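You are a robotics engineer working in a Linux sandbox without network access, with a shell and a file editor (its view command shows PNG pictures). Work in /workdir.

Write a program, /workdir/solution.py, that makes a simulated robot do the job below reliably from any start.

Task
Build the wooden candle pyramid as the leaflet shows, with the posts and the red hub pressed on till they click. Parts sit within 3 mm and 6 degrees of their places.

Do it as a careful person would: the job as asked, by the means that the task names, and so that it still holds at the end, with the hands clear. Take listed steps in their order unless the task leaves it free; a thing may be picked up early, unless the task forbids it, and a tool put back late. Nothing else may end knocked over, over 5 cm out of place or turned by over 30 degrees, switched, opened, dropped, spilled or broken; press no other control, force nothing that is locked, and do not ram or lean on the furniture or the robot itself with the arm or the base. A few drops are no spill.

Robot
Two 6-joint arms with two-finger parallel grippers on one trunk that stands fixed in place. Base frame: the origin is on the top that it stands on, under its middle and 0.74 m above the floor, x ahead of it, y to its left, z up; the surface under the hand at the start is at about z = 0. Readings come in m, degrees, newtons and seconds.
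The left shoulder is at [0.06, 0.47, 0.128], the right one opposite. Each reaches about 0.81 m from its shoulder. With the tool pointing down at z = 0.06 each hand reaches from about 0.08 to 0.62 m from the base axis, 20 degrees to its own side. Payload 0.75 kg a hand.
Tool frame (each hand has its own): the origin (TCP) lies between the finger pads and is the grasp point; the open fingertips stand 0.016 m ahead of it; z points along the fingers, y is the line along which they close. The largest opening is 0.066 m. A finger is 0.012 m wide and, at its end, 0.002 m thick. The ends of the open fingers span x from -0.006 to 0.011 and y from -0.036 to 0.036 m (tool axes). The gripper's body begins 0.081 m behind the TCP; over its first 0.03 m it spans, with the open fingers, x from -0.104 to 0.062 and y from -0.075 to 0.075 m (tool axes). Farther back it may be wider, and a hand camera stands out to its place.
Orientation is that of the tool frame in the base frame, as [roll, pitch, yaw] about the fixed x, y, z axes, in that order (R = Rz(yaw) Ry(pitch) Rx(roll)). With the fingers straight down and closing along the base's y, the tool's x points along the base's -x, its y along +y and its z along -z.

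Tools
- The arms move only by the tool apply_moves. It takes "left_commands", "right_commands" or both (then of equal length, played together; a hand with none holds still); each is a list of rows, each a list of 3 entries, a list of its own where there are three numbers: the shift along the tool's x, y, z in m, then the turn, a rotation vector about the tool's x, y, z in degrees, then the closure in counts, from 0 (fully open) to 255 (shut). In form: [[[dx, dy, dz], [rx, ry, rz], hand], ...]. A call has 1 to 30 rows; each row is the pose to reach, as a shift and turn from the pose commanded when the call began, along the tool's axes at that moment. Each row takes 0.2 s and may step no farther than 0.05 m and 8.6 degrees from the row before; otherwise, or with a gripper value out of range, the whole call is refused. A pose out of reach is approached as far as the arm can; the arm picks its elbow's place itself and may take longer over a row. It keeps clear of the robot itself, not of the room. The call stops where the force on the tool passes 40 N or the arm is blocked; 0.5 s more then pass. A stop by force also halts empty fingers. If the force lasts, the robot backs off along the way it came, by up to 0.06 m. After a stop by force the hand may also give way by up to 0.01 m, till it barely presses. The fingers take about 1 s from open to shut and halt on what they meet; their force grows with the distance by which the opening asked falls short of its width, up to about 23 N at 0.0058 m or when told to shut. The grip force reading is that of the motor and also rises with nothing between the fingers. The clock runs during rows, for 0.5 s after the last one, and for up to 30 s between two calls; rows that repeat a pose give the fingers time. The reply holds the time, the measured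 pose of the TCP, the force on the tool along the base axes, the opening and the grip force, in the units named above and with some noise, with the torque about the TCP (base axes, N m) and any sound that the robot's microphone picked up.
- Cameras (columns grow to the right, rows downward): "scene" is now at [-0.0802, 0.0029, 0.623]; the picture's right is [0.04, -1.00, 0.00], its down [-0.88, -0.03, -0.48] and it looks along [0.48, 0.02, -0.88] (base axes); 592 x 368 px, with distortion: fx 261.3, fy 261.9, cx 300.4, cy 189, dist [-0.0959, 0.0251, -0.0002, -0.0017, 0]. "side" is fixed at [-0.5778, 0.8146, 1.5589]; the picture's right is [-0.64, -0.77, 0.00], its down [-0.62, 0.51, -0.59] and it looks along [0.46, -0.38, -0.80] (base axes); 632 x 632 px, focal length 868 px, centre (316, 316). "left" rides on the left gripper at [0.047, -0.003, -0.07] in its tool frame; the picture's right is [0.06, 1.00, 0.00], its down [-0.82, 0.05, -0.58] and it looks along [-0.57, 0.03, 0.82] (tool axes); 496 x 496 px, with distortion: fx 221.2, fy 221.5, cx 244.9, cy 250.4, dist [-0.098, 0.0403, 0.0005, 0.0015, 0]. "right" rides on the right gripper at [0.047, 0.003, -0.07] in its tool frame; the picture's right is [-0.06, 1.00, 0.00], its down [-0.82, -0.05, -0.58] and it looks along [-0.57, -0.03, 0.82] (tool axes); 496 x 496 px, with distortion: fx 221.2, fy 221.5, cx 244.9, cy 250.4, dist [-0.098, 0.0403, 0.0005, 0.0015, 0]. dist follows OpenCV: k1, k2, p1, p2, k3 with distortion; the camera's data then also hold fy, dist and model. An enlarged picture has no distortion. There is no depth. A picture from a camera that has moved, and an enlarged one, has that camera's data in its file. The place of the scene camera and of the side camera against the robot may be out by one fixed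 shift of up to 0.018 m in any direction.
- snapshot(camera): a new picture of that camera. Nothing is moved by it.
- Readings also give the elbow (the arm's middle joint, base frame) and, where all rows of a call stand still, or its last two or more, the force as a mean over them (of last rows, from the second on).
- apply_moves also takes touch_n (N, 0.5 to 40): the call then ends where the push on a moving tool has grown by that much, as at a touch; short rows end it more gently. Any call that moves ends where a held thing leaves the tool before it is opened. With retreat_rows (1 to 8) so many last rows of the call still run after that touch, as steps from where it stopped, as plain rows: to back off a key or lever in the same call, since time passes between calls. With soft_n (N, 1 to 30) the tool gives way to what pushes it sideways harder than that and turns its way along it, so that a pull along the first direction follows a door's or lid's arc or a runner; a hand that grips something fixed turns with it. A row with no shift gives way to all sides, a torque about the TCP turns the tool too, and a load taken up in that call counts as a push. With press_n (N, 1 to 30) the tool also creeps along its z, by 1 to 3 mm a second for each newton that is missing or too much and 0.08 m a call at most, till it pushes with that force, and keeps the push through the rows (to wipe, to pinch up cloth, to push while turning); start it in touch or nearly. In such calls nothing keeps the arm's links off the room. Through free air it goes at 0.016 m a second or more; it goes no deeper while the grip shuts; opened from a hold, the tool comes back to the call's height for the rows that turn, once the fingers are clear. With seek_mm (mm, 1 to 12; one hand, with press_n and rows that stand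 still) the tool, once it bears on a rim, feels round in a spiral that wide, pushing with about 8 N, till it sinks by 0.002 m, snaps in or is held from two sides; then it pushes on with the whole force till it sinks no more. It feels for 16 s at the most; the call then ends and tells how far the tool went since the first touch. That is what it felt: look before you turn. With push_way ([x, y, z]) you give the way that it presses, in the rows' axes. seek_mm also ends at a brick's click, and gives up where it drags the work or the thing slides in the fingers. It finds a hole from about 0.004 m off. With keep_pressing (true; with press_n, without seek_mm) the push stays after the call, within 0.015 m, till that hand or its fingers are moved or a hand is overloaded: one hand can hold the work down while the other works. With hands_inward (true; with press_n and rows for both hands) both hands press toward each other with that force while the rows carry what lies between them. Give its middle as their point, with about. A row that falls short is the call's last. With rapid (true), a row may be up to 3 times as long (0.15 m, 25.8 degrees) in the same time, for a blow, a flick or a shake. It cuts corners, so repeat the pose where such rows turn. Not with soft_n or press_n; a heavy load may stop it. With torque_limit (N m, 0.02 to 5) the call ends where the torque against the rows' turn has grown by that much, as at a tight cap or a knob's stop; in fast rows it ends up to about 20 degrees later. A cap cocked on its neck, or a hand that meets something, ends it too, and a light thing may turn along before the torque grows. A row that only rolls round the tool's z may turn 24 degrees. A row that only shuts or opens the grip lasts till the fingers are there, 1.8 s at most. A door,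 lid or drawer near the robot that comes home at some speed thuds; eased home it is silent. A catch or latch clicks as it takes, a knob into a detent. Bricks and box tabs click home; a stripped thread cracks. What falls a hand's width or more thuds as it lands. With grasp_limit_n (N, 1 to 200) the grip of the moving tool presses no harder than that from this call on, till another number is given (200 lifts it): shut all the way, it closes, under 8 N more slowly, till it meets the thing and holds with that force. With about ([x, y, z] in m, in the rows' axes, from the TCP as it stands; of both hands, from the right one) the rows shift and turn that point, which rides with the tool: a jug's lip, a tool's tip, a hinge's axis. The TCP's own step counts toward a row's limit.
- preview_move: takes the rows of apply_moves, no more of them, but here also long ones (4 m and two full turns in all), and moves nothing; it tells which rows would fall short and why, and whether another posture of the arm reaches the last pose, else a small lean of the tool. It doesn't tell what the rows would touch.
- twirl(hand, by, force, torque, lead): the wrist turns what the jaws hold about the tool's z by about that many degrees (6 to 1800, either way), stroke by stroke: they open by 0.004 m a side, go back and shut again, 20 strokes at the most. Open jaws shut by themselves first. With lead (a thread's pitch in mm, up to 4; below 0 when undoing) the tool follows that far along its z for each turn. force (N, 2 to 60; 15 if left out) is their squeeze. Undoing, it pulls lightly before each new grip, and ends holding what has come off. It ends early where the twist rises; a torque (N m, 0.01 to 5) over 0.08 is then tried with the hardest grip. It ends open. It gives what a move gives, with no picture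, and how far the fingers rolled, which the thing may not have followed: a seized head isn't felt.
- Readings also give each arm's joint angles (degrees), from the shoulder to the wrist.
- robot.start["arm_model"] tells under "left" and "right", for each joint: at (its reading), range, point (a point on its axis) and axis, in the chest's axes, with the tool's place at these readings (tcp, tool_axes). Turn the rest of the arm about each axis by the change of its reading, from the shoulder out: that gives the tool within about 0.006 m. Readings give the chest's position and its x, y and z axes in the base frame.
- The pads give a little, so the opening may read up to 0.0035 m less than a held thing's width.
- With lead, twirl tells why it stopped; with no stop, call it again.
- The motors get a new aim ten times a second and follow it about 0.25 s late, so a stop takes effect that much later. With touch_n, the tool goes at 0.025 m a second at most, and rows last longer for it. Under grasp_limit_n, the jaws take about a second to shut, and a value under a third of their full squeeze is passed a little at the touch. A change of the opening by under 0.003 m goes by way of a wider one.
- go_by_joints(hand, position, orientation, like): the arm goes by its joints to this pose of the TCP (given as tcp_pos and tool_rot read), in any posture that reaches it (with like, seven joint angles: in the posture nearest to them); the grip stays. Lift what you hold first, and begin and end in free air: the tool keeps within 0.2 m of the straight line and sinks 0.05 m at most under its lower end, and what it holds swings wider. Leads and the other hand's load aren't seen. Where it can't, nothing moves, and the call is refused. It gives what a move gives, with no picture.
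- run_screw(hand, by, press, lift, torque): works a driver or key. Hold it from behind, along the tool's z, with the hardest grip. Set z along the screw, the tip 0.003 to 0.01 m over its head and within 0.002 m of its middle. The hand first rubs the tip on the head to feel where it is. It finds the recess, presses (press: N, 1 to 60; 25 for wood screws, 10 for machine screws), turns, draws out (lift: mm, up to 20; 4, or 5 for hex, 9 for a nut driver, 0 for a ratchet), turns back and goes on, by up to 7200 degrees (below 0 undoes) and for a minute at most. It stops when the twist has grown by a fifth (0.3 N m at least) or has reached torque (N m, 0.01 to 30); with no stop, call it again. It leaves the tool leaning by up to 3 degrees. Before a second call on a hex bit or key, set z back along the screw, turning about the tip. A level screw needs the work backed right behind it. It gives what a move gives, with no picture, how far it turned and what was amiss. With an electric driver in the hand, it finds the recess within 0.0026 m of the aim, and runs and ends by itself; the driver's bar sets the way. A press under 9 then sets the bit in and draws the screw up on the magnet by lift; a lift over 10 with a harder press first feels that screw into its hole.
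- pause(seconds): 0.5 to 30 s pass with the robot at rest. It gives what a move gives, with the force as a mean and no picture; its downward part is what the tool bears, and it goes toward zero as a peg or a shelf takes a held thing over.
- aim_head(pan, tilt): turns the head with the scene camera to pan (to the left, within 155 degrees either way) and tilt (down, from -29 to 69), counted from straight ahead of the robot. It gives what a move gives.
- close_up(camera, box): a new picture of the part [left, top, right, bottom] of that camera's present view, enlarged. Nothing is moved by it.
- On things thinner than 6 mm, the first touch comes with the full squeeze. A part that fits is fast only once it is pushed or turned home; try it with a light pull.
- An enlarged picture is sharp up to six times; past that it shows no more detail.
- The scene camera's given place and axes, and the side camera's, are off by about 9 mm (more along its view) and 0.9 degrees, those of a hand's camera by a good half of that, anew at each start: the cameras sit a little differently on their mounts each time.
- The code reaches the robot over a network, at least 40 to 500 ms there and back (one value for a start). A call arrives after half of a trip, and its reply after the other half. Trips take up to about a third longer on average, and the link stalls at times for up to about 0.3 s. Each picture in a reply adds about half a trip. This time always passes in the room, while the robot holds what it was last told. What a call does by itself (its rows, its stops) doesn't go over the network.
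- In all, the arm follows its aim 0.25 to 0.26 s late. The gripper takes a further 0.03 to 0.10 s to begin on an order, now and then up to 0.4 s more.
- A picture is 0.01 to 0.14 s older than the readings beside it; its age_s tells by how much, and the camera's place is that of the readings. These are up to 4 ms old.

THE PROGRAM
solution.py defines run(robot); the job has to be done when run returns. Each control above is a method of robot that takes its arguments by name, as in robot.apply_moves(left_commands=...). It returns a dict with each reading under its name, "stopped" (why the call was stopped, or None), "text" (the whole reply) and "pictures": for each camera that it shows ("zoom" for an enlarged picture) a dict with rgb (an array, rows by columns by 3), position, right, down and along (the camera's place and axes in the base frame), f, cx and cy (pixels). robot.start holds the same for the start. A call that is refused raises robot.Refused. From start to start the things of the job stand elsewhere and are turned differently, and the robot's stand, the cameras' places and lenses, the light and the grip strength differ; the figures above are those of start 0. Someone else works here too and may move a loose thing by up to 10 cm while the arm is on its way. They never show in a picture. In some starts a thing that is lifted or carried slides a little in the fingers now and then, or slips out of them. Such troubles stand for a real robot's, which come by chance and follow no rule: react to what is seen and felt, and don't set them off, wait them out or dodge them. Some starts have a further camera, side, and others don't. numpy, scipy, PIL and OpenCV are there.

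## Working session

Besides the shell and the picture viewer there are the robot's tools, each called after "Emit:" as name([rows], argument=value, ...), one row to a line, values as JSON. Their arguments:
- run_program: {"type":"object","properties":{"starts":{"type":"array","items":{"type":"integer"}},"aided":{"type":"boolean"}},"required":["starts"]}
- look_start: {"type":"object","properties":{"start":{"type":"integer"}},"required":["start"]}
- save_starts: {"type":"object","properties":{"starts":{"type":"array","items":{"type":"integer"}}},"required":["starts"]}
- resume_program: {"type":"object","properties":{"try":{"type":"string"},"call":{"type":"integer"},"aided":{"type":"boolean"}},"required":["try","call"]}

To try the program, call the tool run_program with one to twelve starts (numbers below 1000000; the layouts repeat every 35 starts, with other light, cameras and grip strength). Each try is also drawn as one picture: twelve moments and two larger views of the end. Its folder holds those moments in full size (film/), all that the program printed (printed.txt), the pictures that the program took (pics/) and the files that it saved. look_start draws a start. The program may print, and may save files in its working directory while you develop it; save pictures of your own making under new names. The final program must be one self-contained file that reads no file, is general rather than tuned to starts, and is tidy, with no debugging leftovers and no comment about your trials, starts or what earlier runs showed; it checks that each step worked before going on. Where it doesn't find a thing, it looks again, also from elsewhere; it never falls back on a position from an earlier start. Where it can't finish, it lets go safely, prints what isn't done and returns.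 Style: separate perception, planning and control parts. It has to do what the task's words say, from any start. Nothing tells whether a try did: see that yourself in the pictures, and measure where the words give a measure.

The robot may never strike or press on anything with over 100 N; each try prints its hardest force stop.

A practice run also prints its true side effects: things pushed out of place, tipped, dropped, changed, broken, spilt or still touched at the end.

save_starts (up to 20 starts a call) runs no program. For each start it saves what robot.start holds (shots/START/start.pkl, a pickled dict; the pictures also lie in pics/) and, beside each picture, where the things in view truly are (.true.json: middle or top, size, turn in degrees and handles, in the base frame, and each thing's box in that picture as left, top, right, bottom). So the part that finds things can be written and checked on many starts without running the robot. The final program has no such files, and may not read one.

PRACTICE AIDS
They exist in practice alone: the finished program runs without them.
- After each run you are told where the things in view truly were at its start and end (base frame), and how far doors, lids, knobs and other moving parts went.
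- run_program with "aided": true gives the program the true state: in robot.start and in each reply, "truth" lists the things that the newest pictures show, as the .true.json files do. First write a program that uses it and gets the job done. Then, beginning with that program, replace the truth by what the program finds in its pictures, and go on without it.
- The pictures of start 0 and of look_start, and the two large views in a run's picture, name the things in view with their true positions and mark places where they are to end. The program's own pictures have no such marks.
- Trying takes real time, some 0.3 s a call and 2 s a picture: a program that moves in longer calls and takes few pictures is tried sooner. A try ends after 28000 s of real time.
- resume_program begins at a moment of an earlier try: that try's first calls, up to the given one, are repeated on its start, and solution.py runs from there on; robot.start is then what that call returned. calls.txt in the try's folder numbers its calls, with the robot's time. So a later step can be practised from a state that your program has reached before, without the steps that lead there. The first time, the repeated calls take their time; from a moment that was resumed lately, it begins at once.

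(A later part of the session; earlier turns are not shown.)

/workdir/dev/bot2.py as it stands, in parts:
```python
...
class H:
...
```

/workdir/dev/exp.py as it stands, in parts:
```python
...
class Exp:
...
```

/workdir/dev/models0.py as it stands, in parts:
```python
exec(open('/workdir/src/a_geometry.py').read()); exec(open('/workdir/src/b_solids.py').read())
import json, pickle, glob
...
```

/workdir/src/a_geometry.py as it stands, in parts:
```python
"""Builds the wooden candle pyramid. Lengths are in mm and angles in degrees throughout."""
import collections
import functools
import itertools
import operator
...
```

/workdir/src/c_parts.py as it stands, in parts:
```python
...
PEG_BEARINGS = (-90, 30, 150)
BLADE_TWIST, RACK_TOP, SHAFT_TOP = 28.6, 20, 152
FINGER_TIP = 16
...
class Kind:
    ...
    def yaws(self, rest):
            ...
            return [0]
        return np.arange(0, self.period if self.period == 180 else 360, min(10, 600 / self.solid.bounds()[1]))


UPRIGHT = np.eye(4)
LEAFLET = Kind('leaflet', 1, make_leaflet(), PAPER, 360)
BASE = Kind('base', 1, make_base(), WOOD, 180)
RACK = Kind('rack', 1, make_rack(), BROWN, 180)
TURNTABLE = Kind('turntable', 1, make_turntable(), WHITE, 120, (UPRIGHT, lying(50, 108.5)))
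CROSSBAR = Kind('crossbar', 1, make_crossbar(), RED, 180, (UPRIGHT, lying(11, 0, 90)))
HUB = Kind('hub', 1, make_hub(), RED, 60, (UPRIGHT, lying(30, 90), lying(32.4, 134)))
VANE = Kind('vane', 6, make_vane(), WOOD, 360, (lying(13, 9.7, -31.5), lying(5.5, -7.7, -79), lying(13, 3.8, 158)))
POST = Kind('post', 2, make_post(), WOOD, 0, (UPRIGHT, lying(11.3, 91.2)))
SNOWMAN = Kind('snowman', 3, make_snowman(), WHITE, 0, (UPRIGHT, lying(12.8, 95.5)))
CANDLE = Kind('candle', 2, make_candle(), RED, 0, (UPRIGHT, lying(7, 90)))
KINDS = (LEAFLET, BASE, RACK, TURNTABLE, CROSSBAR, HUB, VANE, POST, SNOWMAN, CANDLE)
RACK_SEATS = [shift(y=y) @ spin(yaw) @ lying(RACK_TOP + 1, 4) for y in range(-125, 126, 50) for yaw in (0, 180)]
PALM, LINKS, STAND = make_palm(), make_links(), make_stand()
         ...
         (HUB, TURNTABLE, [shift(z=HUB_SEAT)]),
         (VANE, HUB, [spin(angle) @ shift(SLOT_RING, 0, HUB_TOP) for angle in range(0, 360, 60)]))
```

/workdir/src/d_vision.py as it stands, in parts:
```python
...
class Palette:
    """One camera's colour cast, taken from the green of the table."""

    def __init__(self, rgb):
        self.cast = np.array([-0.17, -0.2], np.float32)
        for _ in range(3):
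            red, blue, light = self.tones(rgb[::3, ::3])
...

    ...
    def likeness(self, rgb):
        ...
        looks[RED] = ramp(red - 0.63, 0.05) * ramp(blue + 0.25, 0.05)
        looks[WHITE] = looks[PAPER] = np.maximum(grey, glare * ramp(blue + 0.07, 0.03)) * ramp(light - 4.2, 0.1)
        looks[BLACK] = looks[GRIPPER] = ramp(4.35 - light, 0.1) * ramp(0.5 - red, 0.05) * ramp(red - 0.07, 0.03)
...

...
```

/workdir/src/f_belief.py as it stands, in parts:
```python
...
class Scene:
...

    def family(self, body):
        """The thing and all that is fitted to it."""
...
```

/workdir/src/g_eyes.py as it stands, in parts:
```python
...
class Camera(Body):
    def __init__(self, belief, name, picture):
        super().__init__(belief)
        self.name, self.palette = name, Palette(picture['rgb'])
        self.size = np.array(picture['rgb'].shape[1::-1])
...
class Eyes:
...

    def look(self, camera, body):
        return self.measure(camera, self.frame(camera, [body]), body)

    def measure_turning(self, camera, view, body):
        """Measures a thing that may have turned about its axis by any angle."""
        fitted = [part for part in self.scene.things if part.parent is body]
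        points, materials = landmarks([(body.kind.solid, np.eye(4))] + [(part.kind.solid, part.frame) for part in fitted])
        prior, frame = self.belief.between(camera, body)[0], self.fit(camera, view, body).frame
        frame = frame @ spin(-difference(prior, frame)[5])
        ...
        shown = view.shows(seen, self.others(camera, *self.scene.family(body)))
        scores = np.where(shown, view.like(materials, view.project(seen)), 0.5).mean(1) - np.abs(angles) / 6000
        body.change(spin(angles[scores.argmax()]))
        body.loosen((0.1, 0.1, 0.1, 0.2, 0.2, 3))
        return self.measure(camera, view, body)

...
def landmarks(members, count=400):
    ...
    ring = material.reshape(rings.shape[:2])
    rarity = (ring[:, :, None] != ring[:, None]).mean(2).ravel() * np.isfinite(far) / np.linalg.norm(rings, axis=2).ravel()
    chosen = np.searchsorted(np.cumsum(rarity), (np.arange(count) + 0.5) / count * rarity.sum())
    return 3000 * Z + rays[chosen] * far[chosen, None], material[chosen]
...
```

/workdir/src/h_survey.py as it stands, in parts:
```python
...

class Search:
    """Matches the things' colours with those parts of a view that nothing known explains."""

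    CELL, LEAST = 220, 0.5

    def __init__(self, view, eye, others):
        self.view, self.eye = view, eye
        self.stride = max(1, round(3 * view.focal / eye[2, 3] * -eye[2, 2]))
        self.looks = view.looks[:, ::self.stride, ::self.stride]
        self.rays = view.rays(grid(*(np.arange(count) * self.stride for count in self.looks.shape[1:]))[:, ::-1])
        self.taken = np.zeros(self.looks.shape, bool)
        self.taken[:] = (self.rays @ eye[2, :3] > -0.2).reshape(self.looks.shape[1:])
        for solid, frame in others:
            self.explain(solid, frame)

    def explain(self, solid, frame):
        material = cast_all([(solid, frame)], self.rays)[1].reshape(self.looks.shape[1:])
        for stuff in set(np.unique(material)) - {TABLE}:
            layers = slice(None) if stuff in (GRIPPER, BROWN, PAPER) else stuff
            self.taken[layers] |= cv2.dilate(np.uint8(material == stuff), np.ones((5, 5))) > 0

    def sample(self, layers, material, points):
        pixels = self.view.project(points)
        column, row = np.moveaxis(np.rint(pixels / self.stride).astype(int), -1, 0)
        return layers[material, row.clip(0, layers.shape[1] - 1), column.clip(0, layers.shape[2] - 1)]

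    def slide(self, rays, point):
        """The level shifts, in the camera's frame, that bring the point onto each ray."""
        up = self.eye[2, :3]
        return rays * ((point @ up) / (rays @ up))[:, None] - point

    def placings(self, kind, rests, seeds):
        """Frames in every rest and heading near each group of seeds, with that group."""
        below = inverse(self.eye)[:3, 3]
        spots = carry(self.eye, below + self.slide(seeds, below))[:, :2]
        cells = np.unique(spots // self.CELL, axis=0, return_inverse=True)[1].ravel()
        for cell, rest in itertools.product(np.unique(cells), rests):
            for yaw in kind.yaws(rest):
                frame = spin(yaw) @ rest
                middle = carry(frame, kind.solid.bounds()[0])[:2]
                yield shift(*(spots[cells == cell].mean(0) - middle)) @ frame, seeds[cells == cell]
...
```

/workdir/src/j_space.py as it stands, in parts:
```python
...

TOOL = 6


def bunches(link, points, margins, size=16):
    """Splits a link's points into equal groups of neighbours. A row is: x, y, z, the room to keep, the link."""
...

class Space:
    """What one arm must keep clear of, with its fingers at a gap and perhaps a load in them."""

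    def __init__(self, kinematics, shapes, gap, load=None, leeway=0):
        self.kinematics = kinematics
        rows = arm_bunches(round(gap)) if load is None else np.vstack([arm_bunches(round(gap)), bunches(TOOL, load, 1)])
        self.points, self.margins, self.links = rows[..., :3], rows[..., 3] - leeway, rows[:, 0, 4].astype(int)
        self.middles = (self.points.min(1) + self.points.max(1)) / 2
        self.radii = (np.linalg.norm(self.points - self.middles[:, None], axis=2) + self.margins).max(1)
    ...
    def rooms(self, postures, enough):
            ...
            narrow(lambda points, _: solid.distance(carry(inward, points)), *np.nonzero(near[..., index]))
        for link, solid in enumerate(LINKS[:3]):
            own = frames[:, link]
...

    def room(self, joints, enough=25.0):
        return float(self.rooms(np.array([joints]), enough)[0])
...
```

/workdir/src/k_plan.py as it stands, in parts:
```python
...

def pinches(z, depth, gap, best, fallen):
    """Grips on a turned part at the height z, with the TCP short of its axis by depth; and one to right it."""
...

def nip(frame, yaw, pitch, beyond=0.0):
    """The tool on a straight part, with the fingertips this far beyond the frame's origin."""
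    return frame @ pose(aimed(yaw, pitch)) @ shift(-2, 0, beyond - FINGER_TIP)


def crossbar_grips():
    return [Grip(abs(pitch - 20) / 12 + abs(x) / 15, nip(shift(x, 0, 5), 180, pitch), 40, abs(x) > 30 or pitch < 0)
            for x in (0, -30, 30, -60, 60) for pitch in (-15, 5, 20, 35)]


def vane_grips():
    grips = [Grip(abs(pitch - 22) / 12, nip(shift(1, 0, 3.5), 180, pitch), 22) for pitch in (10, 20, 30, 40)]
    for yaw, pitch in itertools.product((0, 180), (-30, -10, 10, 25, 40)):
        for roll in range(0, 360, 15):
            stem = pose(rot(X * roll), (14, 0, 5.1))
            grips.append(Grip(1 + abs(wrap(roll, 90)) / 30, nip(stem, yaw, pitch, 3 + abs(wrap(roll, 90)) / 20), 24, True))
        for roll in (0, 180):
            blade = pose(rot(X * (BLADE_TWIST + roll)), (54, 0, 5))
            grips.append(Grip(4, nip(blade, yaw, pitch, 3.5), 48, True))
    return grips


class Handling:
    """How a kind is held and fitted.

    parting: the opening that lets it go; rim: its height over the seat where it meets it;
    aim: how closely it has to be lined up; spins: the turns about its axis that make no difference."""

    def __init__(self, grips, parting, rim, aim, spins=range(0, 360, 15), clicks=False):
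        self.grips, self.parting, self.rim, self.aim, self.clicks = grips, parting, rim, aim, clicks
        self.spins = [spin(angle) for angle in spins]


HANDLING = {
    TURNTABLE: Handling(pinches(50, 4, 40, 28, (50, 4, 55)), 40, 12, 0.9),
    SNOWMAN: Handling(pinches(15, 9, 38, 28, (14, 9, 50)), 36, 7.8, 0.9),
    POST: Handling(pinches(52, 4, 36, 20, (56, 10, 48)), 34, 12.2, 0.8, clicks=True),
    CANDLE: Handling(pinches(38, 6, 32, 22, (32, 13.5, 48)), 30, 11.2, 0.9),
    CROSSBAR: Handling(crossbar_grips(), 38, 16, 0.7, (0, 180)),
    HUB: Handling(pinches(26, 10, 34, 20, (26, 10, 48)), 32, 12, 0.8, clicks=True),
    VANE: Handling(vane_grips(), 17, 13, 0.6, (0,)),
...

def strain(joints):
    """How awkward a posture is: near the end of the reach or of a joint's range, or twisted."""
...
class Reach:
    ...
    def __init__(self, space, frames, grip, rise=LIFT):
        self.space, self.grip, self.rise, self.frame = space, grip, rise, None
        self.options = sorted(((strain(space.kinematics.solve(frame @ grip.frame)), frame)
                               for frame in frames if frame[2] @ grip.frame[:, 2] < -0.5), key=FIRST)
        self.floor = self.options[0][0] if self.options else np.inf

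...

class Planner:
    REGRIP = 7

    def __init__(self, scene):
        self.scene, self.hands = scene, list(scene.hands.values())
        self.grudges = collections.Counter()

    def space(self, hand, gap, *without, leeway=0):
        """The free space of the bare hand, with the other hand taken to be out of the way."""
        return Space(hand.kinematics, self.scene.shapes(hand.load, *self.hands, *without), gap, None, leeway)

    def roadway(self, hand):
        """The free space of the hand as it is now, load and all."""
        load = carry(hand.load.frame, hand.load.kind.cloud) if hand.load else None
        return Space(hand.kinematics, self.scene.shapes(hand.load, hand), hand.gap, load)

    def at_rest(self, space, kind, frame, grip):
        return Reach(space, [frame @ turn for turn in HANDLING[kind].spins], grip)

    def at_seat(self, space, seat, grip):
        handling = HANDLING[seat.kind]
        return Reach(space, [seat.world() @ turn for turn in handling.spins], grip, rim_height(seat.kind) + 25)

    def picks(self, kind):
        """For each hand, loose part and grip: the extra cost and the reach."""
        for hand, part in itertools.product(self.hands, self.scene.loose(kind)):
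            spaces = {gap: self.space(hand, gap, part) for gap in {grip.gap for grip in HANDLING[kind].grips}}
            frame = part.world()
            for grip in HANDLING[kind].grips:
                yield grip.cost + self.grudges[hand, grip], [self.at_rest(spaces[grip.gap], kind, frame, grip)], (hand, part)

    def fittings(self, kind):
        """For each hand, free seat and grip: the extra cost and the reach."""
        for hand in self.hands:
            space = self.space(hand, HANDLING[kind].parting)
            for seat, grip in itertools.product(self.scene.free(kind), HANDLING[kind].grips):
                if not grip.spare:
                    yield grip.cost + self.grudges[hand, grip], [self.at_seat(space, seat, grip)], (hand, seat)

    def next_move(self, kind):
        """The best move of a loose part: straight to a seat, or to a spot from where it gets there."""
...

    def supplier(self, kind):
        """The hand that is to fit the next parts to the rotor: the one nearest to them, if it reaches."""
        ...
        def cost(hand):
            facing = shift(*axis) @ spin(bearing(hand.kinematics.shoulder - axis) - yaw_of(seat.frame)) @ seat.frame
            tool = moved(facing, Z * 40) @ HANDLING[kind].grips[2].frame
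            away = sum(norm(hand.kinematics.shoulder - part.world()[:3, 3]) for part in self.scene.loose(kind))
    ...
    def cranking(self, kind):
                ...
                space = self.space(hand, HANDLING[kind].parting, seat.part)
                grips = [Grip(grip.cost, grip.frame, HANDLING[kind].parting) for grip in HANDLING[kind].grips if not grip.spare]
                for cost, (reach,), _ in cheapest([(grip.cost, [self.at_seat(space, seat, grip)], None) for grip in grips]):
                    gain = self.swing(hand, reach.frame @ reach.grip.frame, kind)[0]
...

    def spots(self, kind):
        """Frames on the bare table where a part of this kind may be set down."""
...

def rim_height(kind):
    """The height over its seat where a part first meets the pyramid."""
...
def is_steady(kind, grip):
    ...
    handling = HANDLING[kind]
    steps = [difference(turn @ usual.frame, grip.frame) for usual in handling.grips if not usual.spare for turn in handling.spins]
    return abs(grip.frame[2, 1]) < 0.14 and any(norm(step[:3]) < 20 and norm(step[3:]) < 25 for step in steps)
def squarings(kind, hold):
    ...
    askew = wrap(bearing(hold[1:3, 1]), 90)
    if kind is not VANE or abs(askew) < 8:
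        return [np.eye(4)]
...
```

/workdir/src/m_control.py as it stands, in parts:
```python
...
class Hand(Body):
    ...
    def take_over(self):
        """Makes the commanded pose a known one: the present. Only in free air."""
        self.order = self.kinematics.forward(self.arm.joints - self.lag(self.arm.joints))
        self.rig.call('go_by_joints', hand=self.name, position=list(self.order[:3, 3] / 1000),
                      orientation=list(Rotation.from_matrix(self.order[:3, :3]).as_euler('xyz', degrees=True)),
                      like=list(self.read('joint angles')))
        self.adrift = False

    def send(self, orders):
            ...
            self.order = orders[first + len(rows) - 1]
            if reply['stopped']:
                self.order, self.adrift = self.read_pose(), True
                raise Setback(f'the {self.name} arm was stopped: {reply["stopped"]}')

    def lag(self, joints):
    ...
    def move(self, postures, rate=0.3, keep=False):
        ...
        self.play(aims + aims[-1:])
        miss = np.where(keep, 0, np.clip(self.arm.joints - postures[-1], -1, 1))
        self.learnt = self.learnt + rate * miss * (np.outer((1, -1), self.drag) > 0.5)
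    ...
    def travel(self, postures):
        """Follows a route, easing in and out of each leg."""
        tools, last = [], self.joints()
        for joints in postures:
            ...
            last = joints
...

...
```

```bash
cd /workdir && export OMP_NUM_THREADS=1 && cat > dev/sub.py <<'EOF'
def sub(path, *pairs):
    s = open('/workdir/' + path).read()
    for old, new in zip(pairs[::2], pairs[1::2]):
        assert s.count(old) == 1, (path, s.count(old), old)
        s = s.replace(old, new)
    open('/workdir/' + path, 'w').write(s)
def cut(path, start, end, new):
    s = open('/workdir/' + path).read()
    assert s.count(start) == 1, (path, s.count(start), start)
    i = s.index(start); j = len(s) if end is None else s.index(end, i)
    open('/workdir/' + path, 'w').write(s[:i] + new + s[j:])
EOF
cat > /tmp/e1.py <<'EOF'
exec(open('/workdir/dev/sub.py').read())
sub('src/a_geometry.py', 'import collections\n', 'import collections\nimport contextlib\n')
sub('src/c_parts.py',
'''        return np.arange(0, self.period if self.period == 180 else 360, min(10, 600 / self.solid.bounds()[1]))
''',
'''        return np.arange(0, self.period if self.period == 180 else 360, min(10, 600 / self.solid.bounds()[1]))

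    def leans(self, frame):
        """By what angle a thing at this frame is off each of its rests."""
        if self.period < 180:
            return np.array([abs(tilt_of(frame) - tilt_of(rest)) for rest in self.rests])
        return np.array([angle_between(frame[2, :3], rest[2, :3]) for rest in self.rests])

    def lowest(self, frame):
        return carry(frame, self.cloud)[:, 2].min()

    def landed(self, frame):
        """A frame turned like this one, with the thing's middle over the origin and its lowest point on the table."""
        turned = pose(frame[:3, :3])
        return moved(turned, -np.r_[carry(turned, self.solid.bounds()[0])[:2], self.lowest(turned)])
''',
'shift(SLOT_RING, 0, HUB_TOP) for', 'shift(SLOT_RING, 0, VANE_SEAT) for',
'BLADE_TWIST, RACK_TOP, SHAFT_TOP = 28.6, 20, 152', 'BLADE_TWIST, RACK_TOP, SHAFT_TOP, VANE_SEAT = 28.6, 20, 152, 17.2')
sub('src/d_vision.py',
'''    """One camera's colour cast, taken from the green of the table."""

    def __init__(self, rgb):
        self.cast = np.array([-0.17, -0.2], np.float32)
''', '''    """One camera's colour cast, taken from the green of the table, and how dim white may look in it."""

    def __init__(self, rgb, dimmest):
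        self.cast, self.dimmest = np.array([-0.17, -0.2], np.float32), dimmest
''', '* ramp(light - 4.2, 0.1)', '* ramp(light - self.dimmest, 0.1)')
sub('src/g_eyes.py',
"Palette(picture['rgb'])", "Palette(picture['rgb'], 3.5 if name in SIDES else 4.2)",
'''    def look(self, camera, body):
        return self.measure(camera, self.frame(camera, [body]), body)
''', '''    def look(self, camera, body):
        """Takes a picture of a thing and measures it; if it rides round on another, that one first."""
        carriers = [body.parent] if self.scene.rides(body) else []
        view = self.frame(camera, [body, *carriers])
        for carrier in carriers:
            self.measure_turning(camera, view, carrier)
        return self.measure(camera, view, body)
''',
'''        scores = np.where(shown, view.like(materials, view.project(seen)), 0.5).mean(1) - np.abs(angles) / 6000
        body.change(spin(angles[scores.argmax()]))
        body.loosen((0.1, 0.1, 0.1, 0.2, 0.2, 3))
''', '''        like = view.like(materials, view.project(seen)) * shown
        scores = (like - shown * like.sum(0) / shown.sum(0).clip(1)).mean(1)
        best = (scores - np.abs(angles) / 1500).argmax()
        body.change(spin(angles[best]))
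        body.loosen((0.1, 0.1, 0.1, 0.2, 0.2, 3 if scores[best] > 0.08 else 10))
''',
'''    rarity = (ring[:, :, None] != ring[:, None]).mean(2).ravel() * np.isfinite(far) / np.linalg.norm(rings, axis=2).ravel()
''', '''    rarity = ((ring[:, :, None] != ring[:, None]).mean(2) / np.linalg.norm(rings, axis=2)).ravel()
    rarity *= np.isfinite(far) & (material != BLACK)
''')
sub('src/f_belief.py',
'''    def family(self, body):''', '''    def rides(self, thing):
        """Whether it goes round with the rotor."""
        return thing.kind in (SNOWMAN, VANE) and thing.parent in self.kit

    def family(self, body):''')

cut('src/h_survey.py', 'class Search:', None, '''class Search:
    """Matches the things' colours with those parts of a view that nothing known explains."""

    LEAST = 0.5

    def __init__(self, view, eye, others):
        self.view, self.eye = view, eye
        self.stride = max(1, round(3 * view.focal / eye[2, 3] * -eye[2, 2]))
        self.looks = view.looks[:, ::self.stride, ::self.stride]
        self.rays = view.rays(grid(*(np.arange(count) * self.stride for count in self.looks.shape[1:]))[:, ::-1])
        self.taken = np.zeros(self.looks.shape, bool)
        self.taken[:] = (self.rays @ eye[2, :3] > -0.2).reshape(self.looks.shape[1:])
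        for solid, frame in others:
            self.explain(solid, frame)

    def explain(self, solid, frame):
        material = cast_all([(solid, frame)], self.rays)[1].reshape(self.looks.shape[1:])
        for stuff in set(np.unique(material)) - {TABLE}:
            layers = slice(None) if stuff in (GRIPPER, BROWN, PAPER) else stuff
            self.taken[layers] |= cv2.dilate(np.uint8(material == stuff), np.ones((5, 5))) > 0

    def sample(self, layers, material, points):
        pixels = self.view.project(points)
        column, row = np.moveaxis(np.rint(pixels / self.stride).astype(int), -1, 0)
        return layers[material, row.clip(0, layers.shape[1] - 1), column.clip(0, layers.shape[2] - 1)]

    def slide(self, rays, point):
        """The level shifts, in the camera's frame, that bring the point onto each ray."""
        up = self.eye[2, :3]
        return rays * ((point @ up) / (rays @ up))[:, None] - point

    def placings(self, kind, rest):
        """Frames in this rest and every heading near each patch of the thing's colour, with the rays to that patch."""
        step, below = int(kind.solid.bounds()[1] / 100) + 1, inverse(self.eye)[:3, 3]
        seeds = np.zeros(self.looks.shape[1:], bool)
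        seeds[::step, ::step] = True
        seeds = self.rays[(seeds & (self.looks[kind.colour] > 0.6) & ~self.taken[kind.colour]).ravel()]
        spots = carry(self.eye, below + self.slide(seeds, below))[:, :2]
        cells = np.unique(spots // max(0.35 * self.eye[2, 3], 60), axis=0, return_inverse=True)[1].ravel()
        for cell, yaw in itertools.product(np.unique(cells), kind.yaws(rest)):
            frame = spin(yaw) @ rest
            middle = carry(frame, kind.solid.bounds()[0])[:2]
            yield shift(*(spots[cells == cell].mean(0) - middle)) @ frame, seeds[cells == cell]

    def matches(self, kind, placings):
        """The frames at which the colours agree, each with its points in the camera's frame; the best first."""
        fresh = self.looks * ~self.taken
        shown = np.maximum(np.maximum(fresh, fresh[kind.colour]), np.float32(0.45) * self.taken.any(0))
        radius, inward, found = kind.solid.bounds()[1], inverse(self.eye), []
        for frame, seeds in placings:
            inside, material, ring, heart = stencil(kind, inward @ frame)
            shifts = np.zeros((1, 3)) if seeds is None else self.slide(seeds, heart)
            scores = self.sample(shown, material, inside + shifts[:, None]).mean(1)
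            shifts, scores = shifts[scores > self.LEAST], scores[scores > self.LEAST]
            scores = scores - self.sample(fresh, kind.colour, ring + shifts[:, None]).mean(1)
            while len(scores) and scores.max() > self.LEAST:
                best = shifts[scores.argmax()]
                found.append((scores.max(), moved(frame, self.eye[:3, :3] @ best), inside + best))
                scores = np.where(np.linalg.norm(shifts - best, axis=1) > 0.7 * radius, scores, 0)
        return [match[1:] for match in sorted(found, key=FIRST, reverse=True)]

    def candidates(self, kind, rests, seats):
        """For each likely place, the rival frames of the thing there. Its rests take turns in proposing places."""
        middle, radius = kind.solid.bounds()
        marks = middle + radius * np.array([0 * Z, Z, X * (kind.period >= 180)])
        lists = [self.matches(kind, self.placings(kind, rest)) for rest in rests]
        lists[0][:0] = self.matches(kind, [(seat, None) for seat in seats])
        tried = []

        def is_new(frame):
            return all(np.abs(carry(frame - other, marks)).max() > 15 for other in tried)

        for frame, inside in filter(None, itertools.chain(*itertools.zip_longest(*lists))):
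            free = self.sample(self.looks[kind.colour, None] * ~self.taken[kind.colour], 0, inside).mean() > 0.25
            if free and is_new(frame):
                tried.append(frame)
                rivals = [next((other for other, _ in matches if norm(carry(other - frame, middle)) < 0.6 * radius), frame)
                          for matches in lists]
                rivals = list(filter(is_new, rivals))
                tried += rivals
                yield [frame] + rivals


class Survey:
    """Finds the table and everything on it."""

    ON_TABLE = (300, 300, 0.1, 0.05, 0.05, 8)
    ASKEW = (300, 300, 2, 5, 5, 10)

    def __init__(self, rig, scene, eyes):
        self.rig, self.belief, self.scene, self.eyes = rig, rig.belief, scene, eyes

    def overview(self, camera):
        return self.eyes.take(camera, [0, 0, *map(int, camera.size)])

    def map_table(self, view):
        """Takes the table's edges from its green top, and tells walls from a neighbouring table."""
        eye = self.rig.head.world()
        green = ndimage.binary_opening(cv2.GaussianBlur(view.looks[TABLE], (0, 0), 1) > 0.6, iterations=2)
        labels = ndimage.label(green)[0]
        rays = view.rays(np.argwhere(labels == np.bincount(labels[green]).argmax())[:, ::-1]) @ eye[:3, :3].T
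        points = eye[:3, 3] - rays * eye[2, 3] / rays[:, 2:]
        low, high = points.min(0), points.max(0)
        walled = []
        for turn in (0, 90, 180, 270):
            beyond = (low + high) / 2 + heading(turn) * ((high - low) / 2 + 50)
            beyond = carry(inverse(eye), beyond + np.outer(range(-100, 300, 10), abs(heading(turn + 90))))
            walled.append(turn != 180 and view.like(WOOD, view.project(beyond)).mean() < 0.4)
        self.scene.table, self.scene.room = (low, high), [(make_room(low, high, walled), np.eye(4))]

    def tiles(self, camera):
        """Enlarged pictures that together cover the camera's view."""
        for corner in grid((0.3, 0, 0.6), (0.15, 0.4)):
            yield self.eyes.take(camera, [int(side) for side in np.r_[corner, corner + 0.4] * np.tile(camera.size, 2)])

    def search(self, camera, view):
        """Looks for all lost things in this view; when few are left, also for fallen ones."""
        fallen = len(self.scene.lost()) < 6
        search = Search(view, camera.world(), self.eyes.others(camera))
        for kind in dict.fromkeys(thing.kind for thing in self.scene.lost()):
            wanted = [thing for thing in self.scene.lost() if thing.kind is kind]
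            rests = kind.rests if fallen else kind.rests[:1]
            seats = [rack.world() @ seat for rack in self.scene.all(RACK) for seat in RACK_SEATS if kind is VANE]
            seats += [seat.world() for seat in self.scene.free(kind) if seat.parent in self.scene.pyramid()]
            search.eye, misses = camera.world(), 0
            for rivals in search.candidates(kind, rests, seats):
                if self.confirm(camera, wanted[0], [self.borne(camera, kind, frame) for frame in rivals]):
                    for member in self.scene.family(wanted.pop(0)):
                        search.explain(member.kind.solid, inverse(camera.world()) @ member.world())
                else:
                    misses += 1
                if not wanted or misses > 1 + len(rests) + len(wanted):
                    break

    def borne(self, camera, kind, frame):
        """The frame, moved up the line of sight if the thing would be sunk in one that it may lie on."""
        if kind not in (LEAFLET, BASE, RACK) and kind.lowest(frame) < 2:
            floors = [thing for thing in self.scene.loose() if thing.kind in (BASE, RACK)]
            floors += [thing for thing in self.scene.pyramid() if thing.kind is TURNTABLE]
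            sight = camera.world()[:3, 3] - carry(frame, kind.solid.bounds()[0])
            for height in (0, PLATE_TOP, RACK_TOP, WASHER_TOP + DISC_TOP):
                raised = moved(frame, sight * height / sight[2])
                sunk = [floor.kind.solid.distance(carry(inverse(floor.world()) @ raised, kind.cloud)) < -2 for floor in floors]
                if np.mean(np.any(sunk, axis=0)) < 0.2:
                    return raised
        return frame

    def suppose(self, camera, thing, frame):
        """Believes the thing to be on the line of sight to this frame, and at its height."""
        if thing.kind is BASE:
            frame = pose(rot(Z * yaw_of(thing.frame)), frame[:3, 3])
        standing = tilt_of(frame) < 1 and frame[2, 3] < 1 and thing.kind is not LEAFLET
        thing.put(None, frame, self.ON_TABLE if standing else self.ASKEW)
        seen = self.belief.between(camera, thing)[0]
        ray = unit(inverse(seen)[:3, 3] - thing.kind.solid.bounds()[0])
        self.belief.learn(camera, thing, seen, np.pad((np.eye(3) - np.outer(ray, ray)) / 4 ** 2, (0, 3)))
        return thing

    def confirm(self, camera, thing, rivals):
        """Takes a closer look at a place, and keeps the best of the rival frames if its edges are there."""
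        thing.slack = None
        view = self.eyes.frame(camera, [self.suppose(camera, thing, rivals[0])])
        self.scene.found.add(thing)
        if len(rivals) > 1:
            merits = [self.eyes.fit(camera, view, self.suppose(camera, thing, frame)).merit() for frame in rivals]
            self.suppose(camera, thing, rivals[np.argmax(merits)])
        turning = thing.kind in (BASE, TURNTABLE, HUB) and tilt_of(thing.frame) < 5
        if (self.eyes.measure_turning if turning else self.eyes.measure)(camera, view, thing):
            self.scene.settle(thing, (1, 1, 1, 1, 1, 2))
        else:
            self.scene.forget(thing)
        return thing in self.scene.found

    def sweep(self, camera, view):
        """Searches the camera's whole view, then piece by piece; tells whether all is found."""
        for piece in itertools.chain([view], self.tiles(camera)):
            self.search(camera, piece)
            if not self.scene.lost():
                return True
        return False

    def presence(self, camera, view, thing):
        """How much the thing's place looks like the thing (0 to 1); a hidden place gets the benefit of the doubt."""
        points, materials = stencil(thing.kind, inverse(camera.world()) @ thing.world())[:2]
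        shown = view.shows(points, self.eyes.others(camera, thing), 2)
        like = np.maximum(view.like(materials, view.project(points)), view.like(thing.kind.colour, view.project(points)))
        return like[shown].mean() if shown.mean() > 0.5 else 1.0

    def doubts(self, kind):
        """The things that seem to have left their places; of those that ride round, only the ones of this kind."""
        head = self.rig.head
        view = self.overview(head)
        things = self.scene.loose() + [thing for thing in self.scene.pyramid()[1:]
                                       if thing.kind is kind or not self.scene.rides(thing)]
        return [thing for thing in things if thing.kind is not LEAFLET and self.presence(head, view, thing) < 0.45]

    def recheck(self, things):
        """Measures the base and these things with the head, and forgets those that are not there."""
        for thing in dict.fromkeys(self.scene.all(BASE) + things):
            if self.scene.known(thing) and not self.eyes.look(self.rig.head, thing):
                self.scene.forget(thing)
''')

sub('src/j_space.py',
'''TOOL = 6
''', '''TOOL = 6
# The robot itself keeps its hands this far off the feet of its arms.
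FOOT, FOOT_MARGIN = Solid().turned([(0, 0), (85, 0), (85, 60), (0, 60)], GRIPPER), 24
''',
'''class Space:
    """What one arm must keep clear of, with its fingers at a gap and perhaps a load in them."""

    def __init__(self, kinematics, shapes, gap, load=None, leeway=0):
        self.kinematics = kinematics
''', '''def clears_table(tool, gap):
    """Whether the hand, at this pose, stays above the table."""
    rows = arm_bunches(round(gap)).reshape(-1, 5)
    return (rows[:, :3] @ tool[2, :3] + tool[2, 3] - rows[:, 3])[rows[:, 4] == TOOL].min() > 0


class Space:
    """What one arm must keep clear of, with its fingers at a gap and perhaps a load in them.

    Its taboos are the tool poses at which something went wrong before."""

    def __init__(self, kinematics, shapes, gap, load=None, leeway=0, taboos=()):
        self.kinematics, self.taboos = kinematics, np.reshape(taboos, (-1, 4, 4))
''',
'''        self.middles = (self''', '''        self.bare = (self.links == TOOL) & (np.arange(len(rows)) < len(arm_bunches(round(gap))))
        self.middles = (self''',
'''        for link, solid in enumerate(LINKS[:3]):''', '''        foot = self.kinematics.shoulder * (1, 1, 0)
        narrow(lambda points, _: FOOT.distance(points - foot) - FOOT_MARGIN,
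               *np.nonzero(self.bare & (np.linalg.norm(middles - foot, axis=2) < 200)))
        for link, solid in enumerate(LINKS[:3]):''',
'''    def room(self, joints, enough=25.0):''', '''    def dislike(self, tool):
        """How near this pose is to the taboos."""
        apart = (self.taboos - tool)[:, :3] * (2, 2, 2, 0.04)
        return float(np.exp(-(apart ** 2).sum((1, 2))).sum()) if len(apart) else 0.0

    def room(self, joints, enough=25.0):''')
EOF
python /tmp/e1.py && cat dev/w5.py dev/survey_all.sh
```

```text
exec(open('/workdir/dev/lib.py').read()); exec(open('/workdir/dev/fake.py').read())
_fit=Eyes.fit; SHOW=[]
def fit_logged(self,camera,view,body,change=np.eye(4)):
    prior=self.belief.between(camera,body)[0]; t=time.time(); f=_fit(self,camera,view,body,change)
    if VERB or not f.trusted() or f.support<.65 and body.kind is not LEAFLET:
        print(f'  fit {body.kind.name} sup {f.support:.2f} n {f.count:.0f} sur {f.surprise:.1f}',body.world()[:3,3],difference(prior,f.frame),f'{time.time()-t:.1f}s')
        SHOW.append(draw(view,[(body.kind.solid,f.frame)],others=self.others(camera,body),text=f'{i} {body.kind.name} {f.support:.2f}'))
    return f
Eyes.fit=fit_logged
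VERB=sys.argv[1]=='v'
for i in map(int,sys.argv[2:]):
    t=time.time(); r=FakeRobot(i); rig=Rig(r); scene=Scene(rig); eyes=Eyes(rig,scene); S=Survey(rig,scene,eyes)
    v=S.overview(rig.head); S.map_table(v); S.sweep(rig.head,v)
    T={x['name']:x['yaw'] for x in truth_of(i)}; old=dict(pickle.load(open(f'data/found{i}.pkl','rb')))
    t1=time.time(); g=[x.kind.name for x in scene.loose() if S.gone(rig.head,v,x)]
    print(i,'lost',[x.kind.name for x in scene.lost()],r.n,f'{t1-t:.0f}s','yaw err %.1f %.1f %.1f'%(wrap(yaw_of(scene.one(BASE).world())-T['pyramid base'],180),wrap(yaw_of(scene.one(TURNTABLE).world())-T.get('turntable',0),120),wrap(yaw_of(scene.one(HUB).world())-yaw_of(old['hub']),60)),'gone',g,f'{time.time()-t1:.1f}s',flush=True)
pickle.dump(SHOW,open(f'pics/show{sys.argv[2]}.pkl','wb'))
cd /workdir; export OMP_NUM_THREADS=1; rm -f pics/a.png pics/show*.pkl
python3 dev/w5.py n 0 1 2 3 4 5 6 7 8 9 > /tmp/s0.txt 2>&1 & python3 dev/w5.py n 10 11 12 13 14 15 16 17 18 19 > /tmp/s1.txt 2>&1; wait; cat /tmp/s0.txt /tmp/s1.txt
python3 -c "
exec(open('dev/lib.py').read())
S=sum([pickle.load(open(f,'rb')) for f in sorted(glob.glob('pics/show*.pkl'))],[])[:30]
S=[cv2.resize(s,(360,225)) for s in S]
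while len(S)%5: S.append(S[0]*0)
cv2.imwrite('pics/a.png',np.vstack([np.hstack(S[i:i+5]) for i in range(0,len(S),5)])[:,:,::-1])"
```

```bash
cd /workdir && export OMP_NUM_THREADS=1 && cat > /tmp/e2.py <<'EOF'
exec(open('/workdir/dev/sub.py').read())
P='src/k_plan.py'
cut(P, 'def pinches(', 'def strain(', '''def nip(frame, yaw, pitch, beyond=0.0):
    """The tool on a straight part, with the fingertips this far beyond the frame's origin."""
    return frame @ pose(aimed(yaw, pitch)) @ shift(-2, 0, beyond - FINGER_TIP)


def round_grips(z, depth, gap, best, fallen_z, beyond):
    """Grips on a turned part at the height z, with the TCP short of its axis by depth; and flat ones for a fallen part."""
    grips = [Grip(abs(pitch - best) / 12, pose(aimed(0, pitch), Z * z) @ shift(-1, 0, -depth), gap, pitch < 0)
             for pitch in (10, 20, 30, 40, -15, -30)]
    return grips + [Grip(3, nip(shift(z=fallen_z), 0, side * pitch, beyond - (90 - pitch) / 15), gap, True)
                    for pitch in (90, 75, 60, 45) for side in (1, -1)]


def crossbar_grips():
    grips = [Grip(abs(pitch - 20) / 12 + abs(x) / 15, nip(shift(x, 0, 5), 180, pitch), 40, abs(x) > 30 or pitch < 0)
             for x in (0, -30, 30, -60, 60) for pitch in (-15, 5, 20, 35)]
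    return grips + [Grip(3 + abs(x) / 15, nip(pose(rot(X * -90), (x, 0, 6)), yaw, pitch), 28, True)
                    for x in (0, -40, 40) for yaw in (0, 180) for pitch in (-20, 0, 25)]


def vane_grips():
    grips = [Grip(abs(pitch - 22) / 12, nip(shift(1, 0, 3.5), 180, pitch), 22) for pitch in (10, 20, 30, 40)]
    for yaw, pitch in itertools.product((0, 180), (10, 25, -10, 40, -30)):
        for roll in range(0, 360, 15):
            stem = pose(rot(X * roll), (14, 0, 5.1))
            grips.append(Grip(1 + abs(wrap(roll, 90)) / 30, nip(stem, yaw, pitch, 3 + abs(wrap(roll, 90)) / 20), 24, True))
        for roll in (0, 180):
            blade = pose(rot(X * (BLADE_TWIST + roll)), (54, 0, 5))
            grips.append(Grip(4, nip(blade, yaw, pitch, 3.5), 48, True))
    peg = pose(rot(X * 180), (0, 0, -6))
    return grips + [Grip(3, nip(peg, yaw, pitch, 2), 18, True) for yaw in (90, -90) for pitch in (22, -22, 32, -32)]


class Landing:
    """A way to set a part down: the attitude in which it is let go, and the rest into which it settles."""

    def __init__(self, kind, rest, attitude):
        self.kind, self.rest, self.attitude = kind, rest, kind.landed(attitude)

    @functools.lru_cache(4096)
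    def suits(self, grip):
        tools = [self.attitude @ turn @ grip.frame for turn in HANDLING[self.kind].spins]
        return any(tool[2, 2] < FLATTEST and clears_table(tool, grip.gap) for tool in tools)


class Handling:
    """How a kind is held and fitted.

    parting: the opening that lets it go; rim: its height over the seat where it meets it;
    aim: how closely it has to be lined up; tips: for a rest, an attitude from which it tips into that."""

    def __init__(self, kind, grips, parting, rim, aim, tips=(), clicks=False):
        self.parting, self.rim, self.aim, self.clicks = parting, rim, aim, clicks
        self.spins = [spin(angle) for angle in range(0, 360, kind.period if kind.period >= 180 else 15)]
        seen = [carry(inverse(grip.frame), kind.cloud) for grip in grips]
        self.grips = [grip for grip, points in zip(grips, seen)
                      if PALM.distance(points).min() > 10 and make_fingers(grip.gap).distance(points).min() > 0]
        self.usual = [grip for grip in self.grips if not grip.spare]
        self.landings = [Landing(kind, *way) for way in sorted([*enumerate(kind.rests), *tips], key=FIRST)]


HANDLING = {
    TURNTABLE: Handling(TURNTABLE, round_grips(50, 4, 40, 28, 50, 12), 40, 12, 0.9, [(0, lying(0, 28))]),
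    SNOWMAN: Handling(SNOWMAN, round_grips(15, 9, 38, 28, 14, 9.5), 36, 7.8, 0.9),
    POST: Handling(POST, round_grips(52, 4, 36, 20, 56, 8), 34, 11.5, 0.8, clicks=True),
    CANDLE: Handling(CANDLE, round_grips(38, 6, 32, 22, 32, 5), 30, 10, 0.9),
    CROSSBAR: Handling(CROSSBAR, crossbar_grips(), 38, 16, 0.7, [(0, lying(0, 0, 46))]),
    HUB: Handling(HUB, round_grips(26, 10, 34, 20, 28, 8), 32, 12, 0.8, [(0, lying(0, 28))], clicks=True),
    VANE: Handling(VANE, vane_grips(), 17, 12, 0.6, [(0, lying(0, 4, -50)), (1, lying(0, -4, -108))]),
}
STAND_OFF, LIFT, FLATTEST = 45, 35, -0.45
Move = collections.namedtuple('Move', 'cost hand part grip hold spot')


''')
sub(P,
'''        self.options = sorted(((strain(space.kinematics.solve(frame @ grip.frame)), frame)
                               for frame in frames if frame[2] @ grip.frame[:, 2] < -0.5), key=FIRST)
''', '''        tools = [(frame @ grip.frame, frame) for frame in frames if frame[2] @ grip.frame[:, 2] < FLATTEST]
        self.options = sorted(((strain(space.kinematics.solve(tool)) + 3 * space.dislike(tool), frame)
                               for tool, frame in tools), key=FIRST)
''')
cut(P, 'class Planner:', '    def supplier(', '''class Planner:
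    REGRIP = 7

    def __init__(self, scene):
        self.scene, self.hands = scene, list(scene.hands.values())
        self.taboos, self.leeway = {hand: [] for hand in self.hands}, 0

    def space(self, hand, gap, *without, leeway=0):
        """The free space of the bare hand, with the other hand taken to be out of the way."""
        shapes = self.scene.shapes(hand.load, *self.hands, *without)
        return Space(hand.kinematics, shapes, gap, None, self.leeway + leeway, self.taboos[hand])

    def roadway(self, hand):
        """The free space of the hand as it is now, load and all."""
        load = carry(hand.load.frame, hand.load.kind.cloud) if hand.load else None
        return Space(hand.kinematics, self.scene.shapes(hand.load, hand), hand.gap, load)

    def at_rest(self, space, kind, frame, grip):
        return Reach(space, [frame @ turn for turn in HANDLING[kind].spins], grip)

    def at_seat(self, space, seat, grip):
        return Reach(space, [seat.world() @ turn for turn in HANDLING[seat.kind].spins], grip, rim_height(seat.kind) + 25)

    def picks(self, kind):
        """For each hand, loose part and grip: the grip's cost and the reach."""
        for hand, part in itertools.product(self.hands, self.scene.loose(kind)):
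            spaces = {gap: self.space(hand, gap, part) for gap in {grip.gap for grip in HANDLING[kind].grips}}
            frame = part.world()
            for grip in HANDLING[kind].grips:
                yield grip.cost, [self.at_rest(spaces[grip.gap], kind, frame, grip)], (hand, part)

    def fittings(self, kind):
        """For each hand, free seat and grip: the grip's cost and the reach."""
        for hand in self.hands:
            space = self.space(hand, HANDLING[kind].parting)
            for seat, grip in itertools.product(self.scene.free(kind), HANDLING[kind].usual):
                yield grip.cost, [self.at_seat(space, seat, grip)], (hand, seat)

    def next_move(self, kind):
        """The best move of a loose part: straight to a seat, or to a spot from where it gets there."""
        picks, fittings = list(self.picks(kind)), list(self.fittings(kind))
        direct = [(extra, pick + fitting, (hand, part))
                  for (extra, pick, (hand, part)), (_, fitting, (other, _)) in itertools.product(picks, fittings)
                  if hand is other and pick[0].grip is fitting[0].grip]
        moves = [Move(cost, hand, part, pick.grip, pick.hold(part), None) for cost, (pick, _), (hand, part) in cheapest(direct)]
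        if moves and moves[0].cost < self.REGRIP + 6:
            return moves[0]
        rests = {part: kind.leans(part.world()).argmin() for part in self.scene.loose(kind)}
        for landing in HANDLING[kind].landings:
            able = [pick for pick in picks if landing.rest <= rests[pick[2][1]] and landing.suits(pick[1][0].grip)]
            firsts = [(cost, pick.grip, hand, (part, pick)) for cost, (pick,), (hand, part) in self.best_of_each(able)]
            moves += [Move(cost, hand, part, pick.grip, pick.hold(part), put.frame) for cost, (put, _), (hand, (part, pick))
                      in cheapest(self.handovers(landing, firsts, fittings), limit=moves[0].cost if moves else np.inf)]
            if moves:
                return min(moves, key=FIRST)
        return None

    def best_of_each(self, choices):
        return [best for hand in self.hands for best in cheapest([choice for choice in choices if choice[2][0] is hand], 2)]

    def onward(self, landing, fittings):
        """The grips by which a part gets on after this landing: into its seat, or else into a better rest."""
        if landing.rest == 0:
            return [(cost, fitting.grip, hand, None) for cost, (fitting,), (hand, _) in self.best_of_each(fittings)]
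        handling = HANDLING[landing.kind]
        lies = next(other for other in handling.landings if other.rest == landing.rest)
        grips = [grip for better in handling.landings if better.rest < landing.rest
                 for grip in sorted(handling.grips, key=lambda grip: grip.cost) if lies.suits(grip) and better.suits(grip)]
        return [(grip.cost, grip, hand, None) for hand in self.hands for grip in grips[:4]]

    def handovers(self, landing, firsts, fittings):
        """The choices of landing a part by one of the first grips, and taking it anew by one that brings it on."""
        kind, lasts = landing.kind, self.onward(landing, fittings) if firsts else []
        spaces = {(hand, grip): self.space(hand, grip.gap) for _, grip, hand, _ in firsts + lasts}
        settled = kind.landed(kind.rests[landing.rest])
        for spot in self.spots(landing) if lasts else ():
            puts, takes = ([(cost, self.at_rest(spaces[hand, grip], kind, spot @ frame, grip), (hand, about))
                            for cost, grip, hand, about in ends] for ends, frame in ((firsts, landing.attitude), (lasts, settled)))
            for (first, put, about), (last, take, _) in itertools.product(puts, takes):
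                yield self.REGRIP + first + last, [put, take], about

    def held_grip(self, hand):
        """The grip by which the hand really holds its load."""
        return Grip(0, inverse(hand.load.frame), max(HANDLING[hand.load.kind].parting, hand.gap + 9))

    def seat_for(self, hand):
        """A seat that the load can be brought to as it is held, and its frame there; else None."""
        kind, grip = hand.load.kind, self.held_grip(hand)
        space = self.space(hand, grip.gap, leeway=2)
        choices = [(0, [self.at_seat(space, seat, grip)], seat) for seat in self.scene.free(kind) if is_steady(kind, grip)]
        return next(((seat, reach.frame) for _, (reach,), seat in cheapest(choices)), None)

    def spot_for(self, hand, planned=None):
        """A frame on the table in which to set the load down as it is held; else None."""
        kind, grip = hand.load.kind, self.held_grip(hand)
        space = self.space(hand, grip.gap, leeway=2)

        def options():
            if planned is not None:
                yield [(0, [self.at_rest(space, kind, planned, grip)], None)]
            landings = [landing for landing in HANDLING[kind].landings if landing.suits(grip)]
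            for landing in landings:
                yield self.handovers(landing, [(0, grip, hand, None)], list(self.fittings(kind)))
            for landing in landings + [Landing(kind, None, pose(aimed(0, 10)) @ hand.load.frame)]:
                yield [(0, [self.at_rest(space, kind, spot @ landing.attitude, grip)], None) for spot in self.spots(landing)]

        return next((reaches[0].frame for choices in options() for _, reaches, _ in cheapest(choices)), None)

''')
cut(P, '    def spots(', 'def rim_height', '''    def spots(self, landing):
        """Frames on the bare table over which a part may be landed."""
        kind, (low, high) = landing.kind, self.scene.table
        wide = np.linalg.norm(carry(landing.attitude, kind.cloud)[:, :2], axis=1).max()
        places = np.pad(grid(*(np.arange(low[k] + 110, high[k] - 110, 45) for k in (0, 1))), ((0, 0), (0, 1)))
        absent = self.hands + [hand.load for hand in self.hands]
        room = np.min([solid.distance(carry(inverse(frame), places + Z * 10)) for solid, frame in self.scene.shapes(*absent)], 0)
        places = places[np.argsort(-np.minimum(room, wide + 50) + np.abs(places - (270, 0, 0)) @ (0.1, 0.04, 0))]
        yaws = range(0, 360, 30) if tilt_of(landing.attitude) > 1 else range(0, 180, 30) if kind is CROSSBAR else [0]
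        spots = (shift(*place) @ spin(yaw) for place in places[:40] for yaw in yaws)
        return [spot for spot in spots if self.scene.clearance(kind, spot @ landing.attitude, *absent) > 22]


''')
sub(P, "@ HANDLING[kind].grips[2].frame", "@ HANDLING[kind].usual[-2].frame",
"for grip in HANDLING[kind].grips if not grip.spare]\n                for cost", "for grip in HANDLING[kind].usual]\n                for cost",
"for usual in handling.grips if not usual.spare for turn", "for usual in handling.usual for turn",
"if kind is not VANE or abs(askew) < 8:", "if kind is not VANE or abs(hold[0, 1]) > 0.5 or abs(askew) < 8:")
open('/workdir/'+P,'a').write('''

def slides(load):
    """The larger changes of a part that has slid between the fingers; `load` is its frame in the tool's."""
    pinch = shift(z=FINGER_TIP / 2)
    steps = [pose(rot(Y * angle)) for angle in (12, -12, 25, -25, 40, -40)] + [shift(*way) for way in (8 * X, -8 * X, 8 * Z)]
    return [inverse(load) @ pinch @ step @ inverse(pinch) @ load for step in steps]
''')

M='src/m_control.py'
sub(M, '''        """Makes the commanded pose a known one: the present. Only in free air."""
        self.order = self.kinematics.forward(self.arm.joints - self.lag(self.arm.joints))
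        self.rig.call('go_by_joints', hand=self.name, position=list(self.order[:3, 3] / 1000),
                      orientation=list(Rotation.from_matrix(self.order[:3, :3]).as_euler('xyz', degrees=True)),
                      like=list(self.read('joint angles')))
        self.adrift = False
''', '''        """If the commanded pose is only roughly known, sets it anew where the hand is. Only in free air."""
        if self.adrift:
            order = self.kinematics.forward(self.arm.joints - self.lag(self.arm.joints))
            with contextlib.suppress(Setback):
                self.rig.call('go_by_joints', hand=self.name, position=list(order[:3, 3] / 1000),
                              orientation=list(Rotation.from_matrix(order[:3, :3]).as_euler('xyz', degrees=True)),
                              like=list(self.read('joint angles')))
                self.order, self.adrift = order, False
''',
'''            if reply['stopped']:
                self.order, self.adrift = self.read_pose(), True
                raise Setback(f'the {self.name} arm was stopped: {reply["stopped"]}')
''', '''            trouble = reply['stopped'] or next((key for key in reply if 'out of reach' in key), None)
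            if trouble:
                self.order, self.adrift = self.read_pose(), True
                raise Setback(trouble)
''',
"miss = np.where(keep, 0, np.clip(", "miss = np.where(keep | self.adrift, 0, np.clip(",
'''        tools, last = [], self.joints()
''', '''        self.take_over()
        tools, last = [], self.joints()
''',
'''        self.move([self.motor_joints(tool) for tool in tools], 0.15)
''', '''        self.move([self.motor_joints(tool) for tool in tools], 0.15)
        self.take_over()
''')
EOF
python /tmp/e2.py && cat > dev/z2.py <<'EOF'
exec(open('/workdir/dev/lib.py').read())
for k,h in HANDLING.items():
    print(k.name,len(h.grips),'usual',[round(180-tilt_of(g.frame)) for g in h.usual],'spare',[(round(180-tilt_of(g.frame))*int(np.sign(-g.frame[2,0]) or 1)) for g in h.grips if g.spare][:24])
    for l in h.landings:
        S=[g for g in h.grips if l.suits(g)]; print('   rest',l.rest,'tilt',round(tilt_of(l.attitude)),len(S), 'from', [sum(o.suits(g) for g in S) for o in h.landings])
print(len(vane_grips()),len(crossbar_grips()))
EOF
time python dev/z2.py
```

```text
turntable 9 usual [30, 40] spare [90, -90, 75, -75, 60, -60, 45]
   rest 0 tilt 0 5 from [5, 5, 2]
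   rest 0 tilt 28 9 from [5, 9, 6]
   rest 1 tilt 108 6 from [2, 6, 6]
snowman 14 usual [10, 20, 30, 40] spare [-15, -30, 90, -90, 75, -75, 60, -60, 45, -45]
   rest 0 tilt 0 8 from [8, 1]
   rest 1 tilt 96 7 from [1, 7]
post 13 usual [10, 20, 30, 40] spare [-30, 90, -90, 75, -75, 60, -60, 45, -45]
   rest 0 tilt 0 9 from [9, 4]
   rest 1 tilt 91 8 from [4, 8]
candle 14 usual [10, 20, 30, 40] spare [-15, -30, 90, -90, 75, -75, 60, -60, 45, -45]
   rest 0 tilt 0 9 from [9, 3]
   rest 1 tilt 90 8 from [3, 8]
crossbar 38 usual [5, 20, 35, 5, 20, 35, 5, 20, 35] spare [-15, -15, -15, -15, 5, 20, 35, -15, 5, 20, 35, -90, 90, 90, -90, -90, -90, -90, 90, 90, -90, -90, -90, -90]
   rest 0 tilt 0 20 from [20, 0, 0]
   rest 0 tilt 46 6 from [0, 6, 6]
   rest 1 tilt 90 18 from [0, 6, 18]
hub 13 usual [10, 20, 30, 40] spare [-15, -30, 90, 75, -75, 60, -60, 45, -45]
   rest 0 tilt 0 9 from [9, 9, 5, 0]
   rest 0 tilt 28 13 from [9, 13, 9, 1]
   rest 1 tilt 90 9 from [5, 9, 9, 1]
   rest 2 tilt 134 1 from [0, 1, 1, 1]
vane 254 usual [10, 20, 30, 40] spare [10, 18, 31, 46, 61, 75, 90, -105, -119, -134, -149, -162, -170, -162, -149, -134, -119, -105, -90, 75, 61, 46, 31, 18]
   rest 0 tilt 33 77 from [77, 42, 5, 13, 0]
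   rest 0 tilt 50 49 from [42, 49, 10, 20, 0]
   rest 1 tilt 79 10 from [5, 10, 10, 10, 0]
   rest 1 tilt 108 59 from [13, 20, 10, 59, 3]
   rest 2 tilt 158 13 from [0, 0, 0, 3, 13]
272 38
real	0m1.441s
user	0m1.028s
sys	0m0.278s
```

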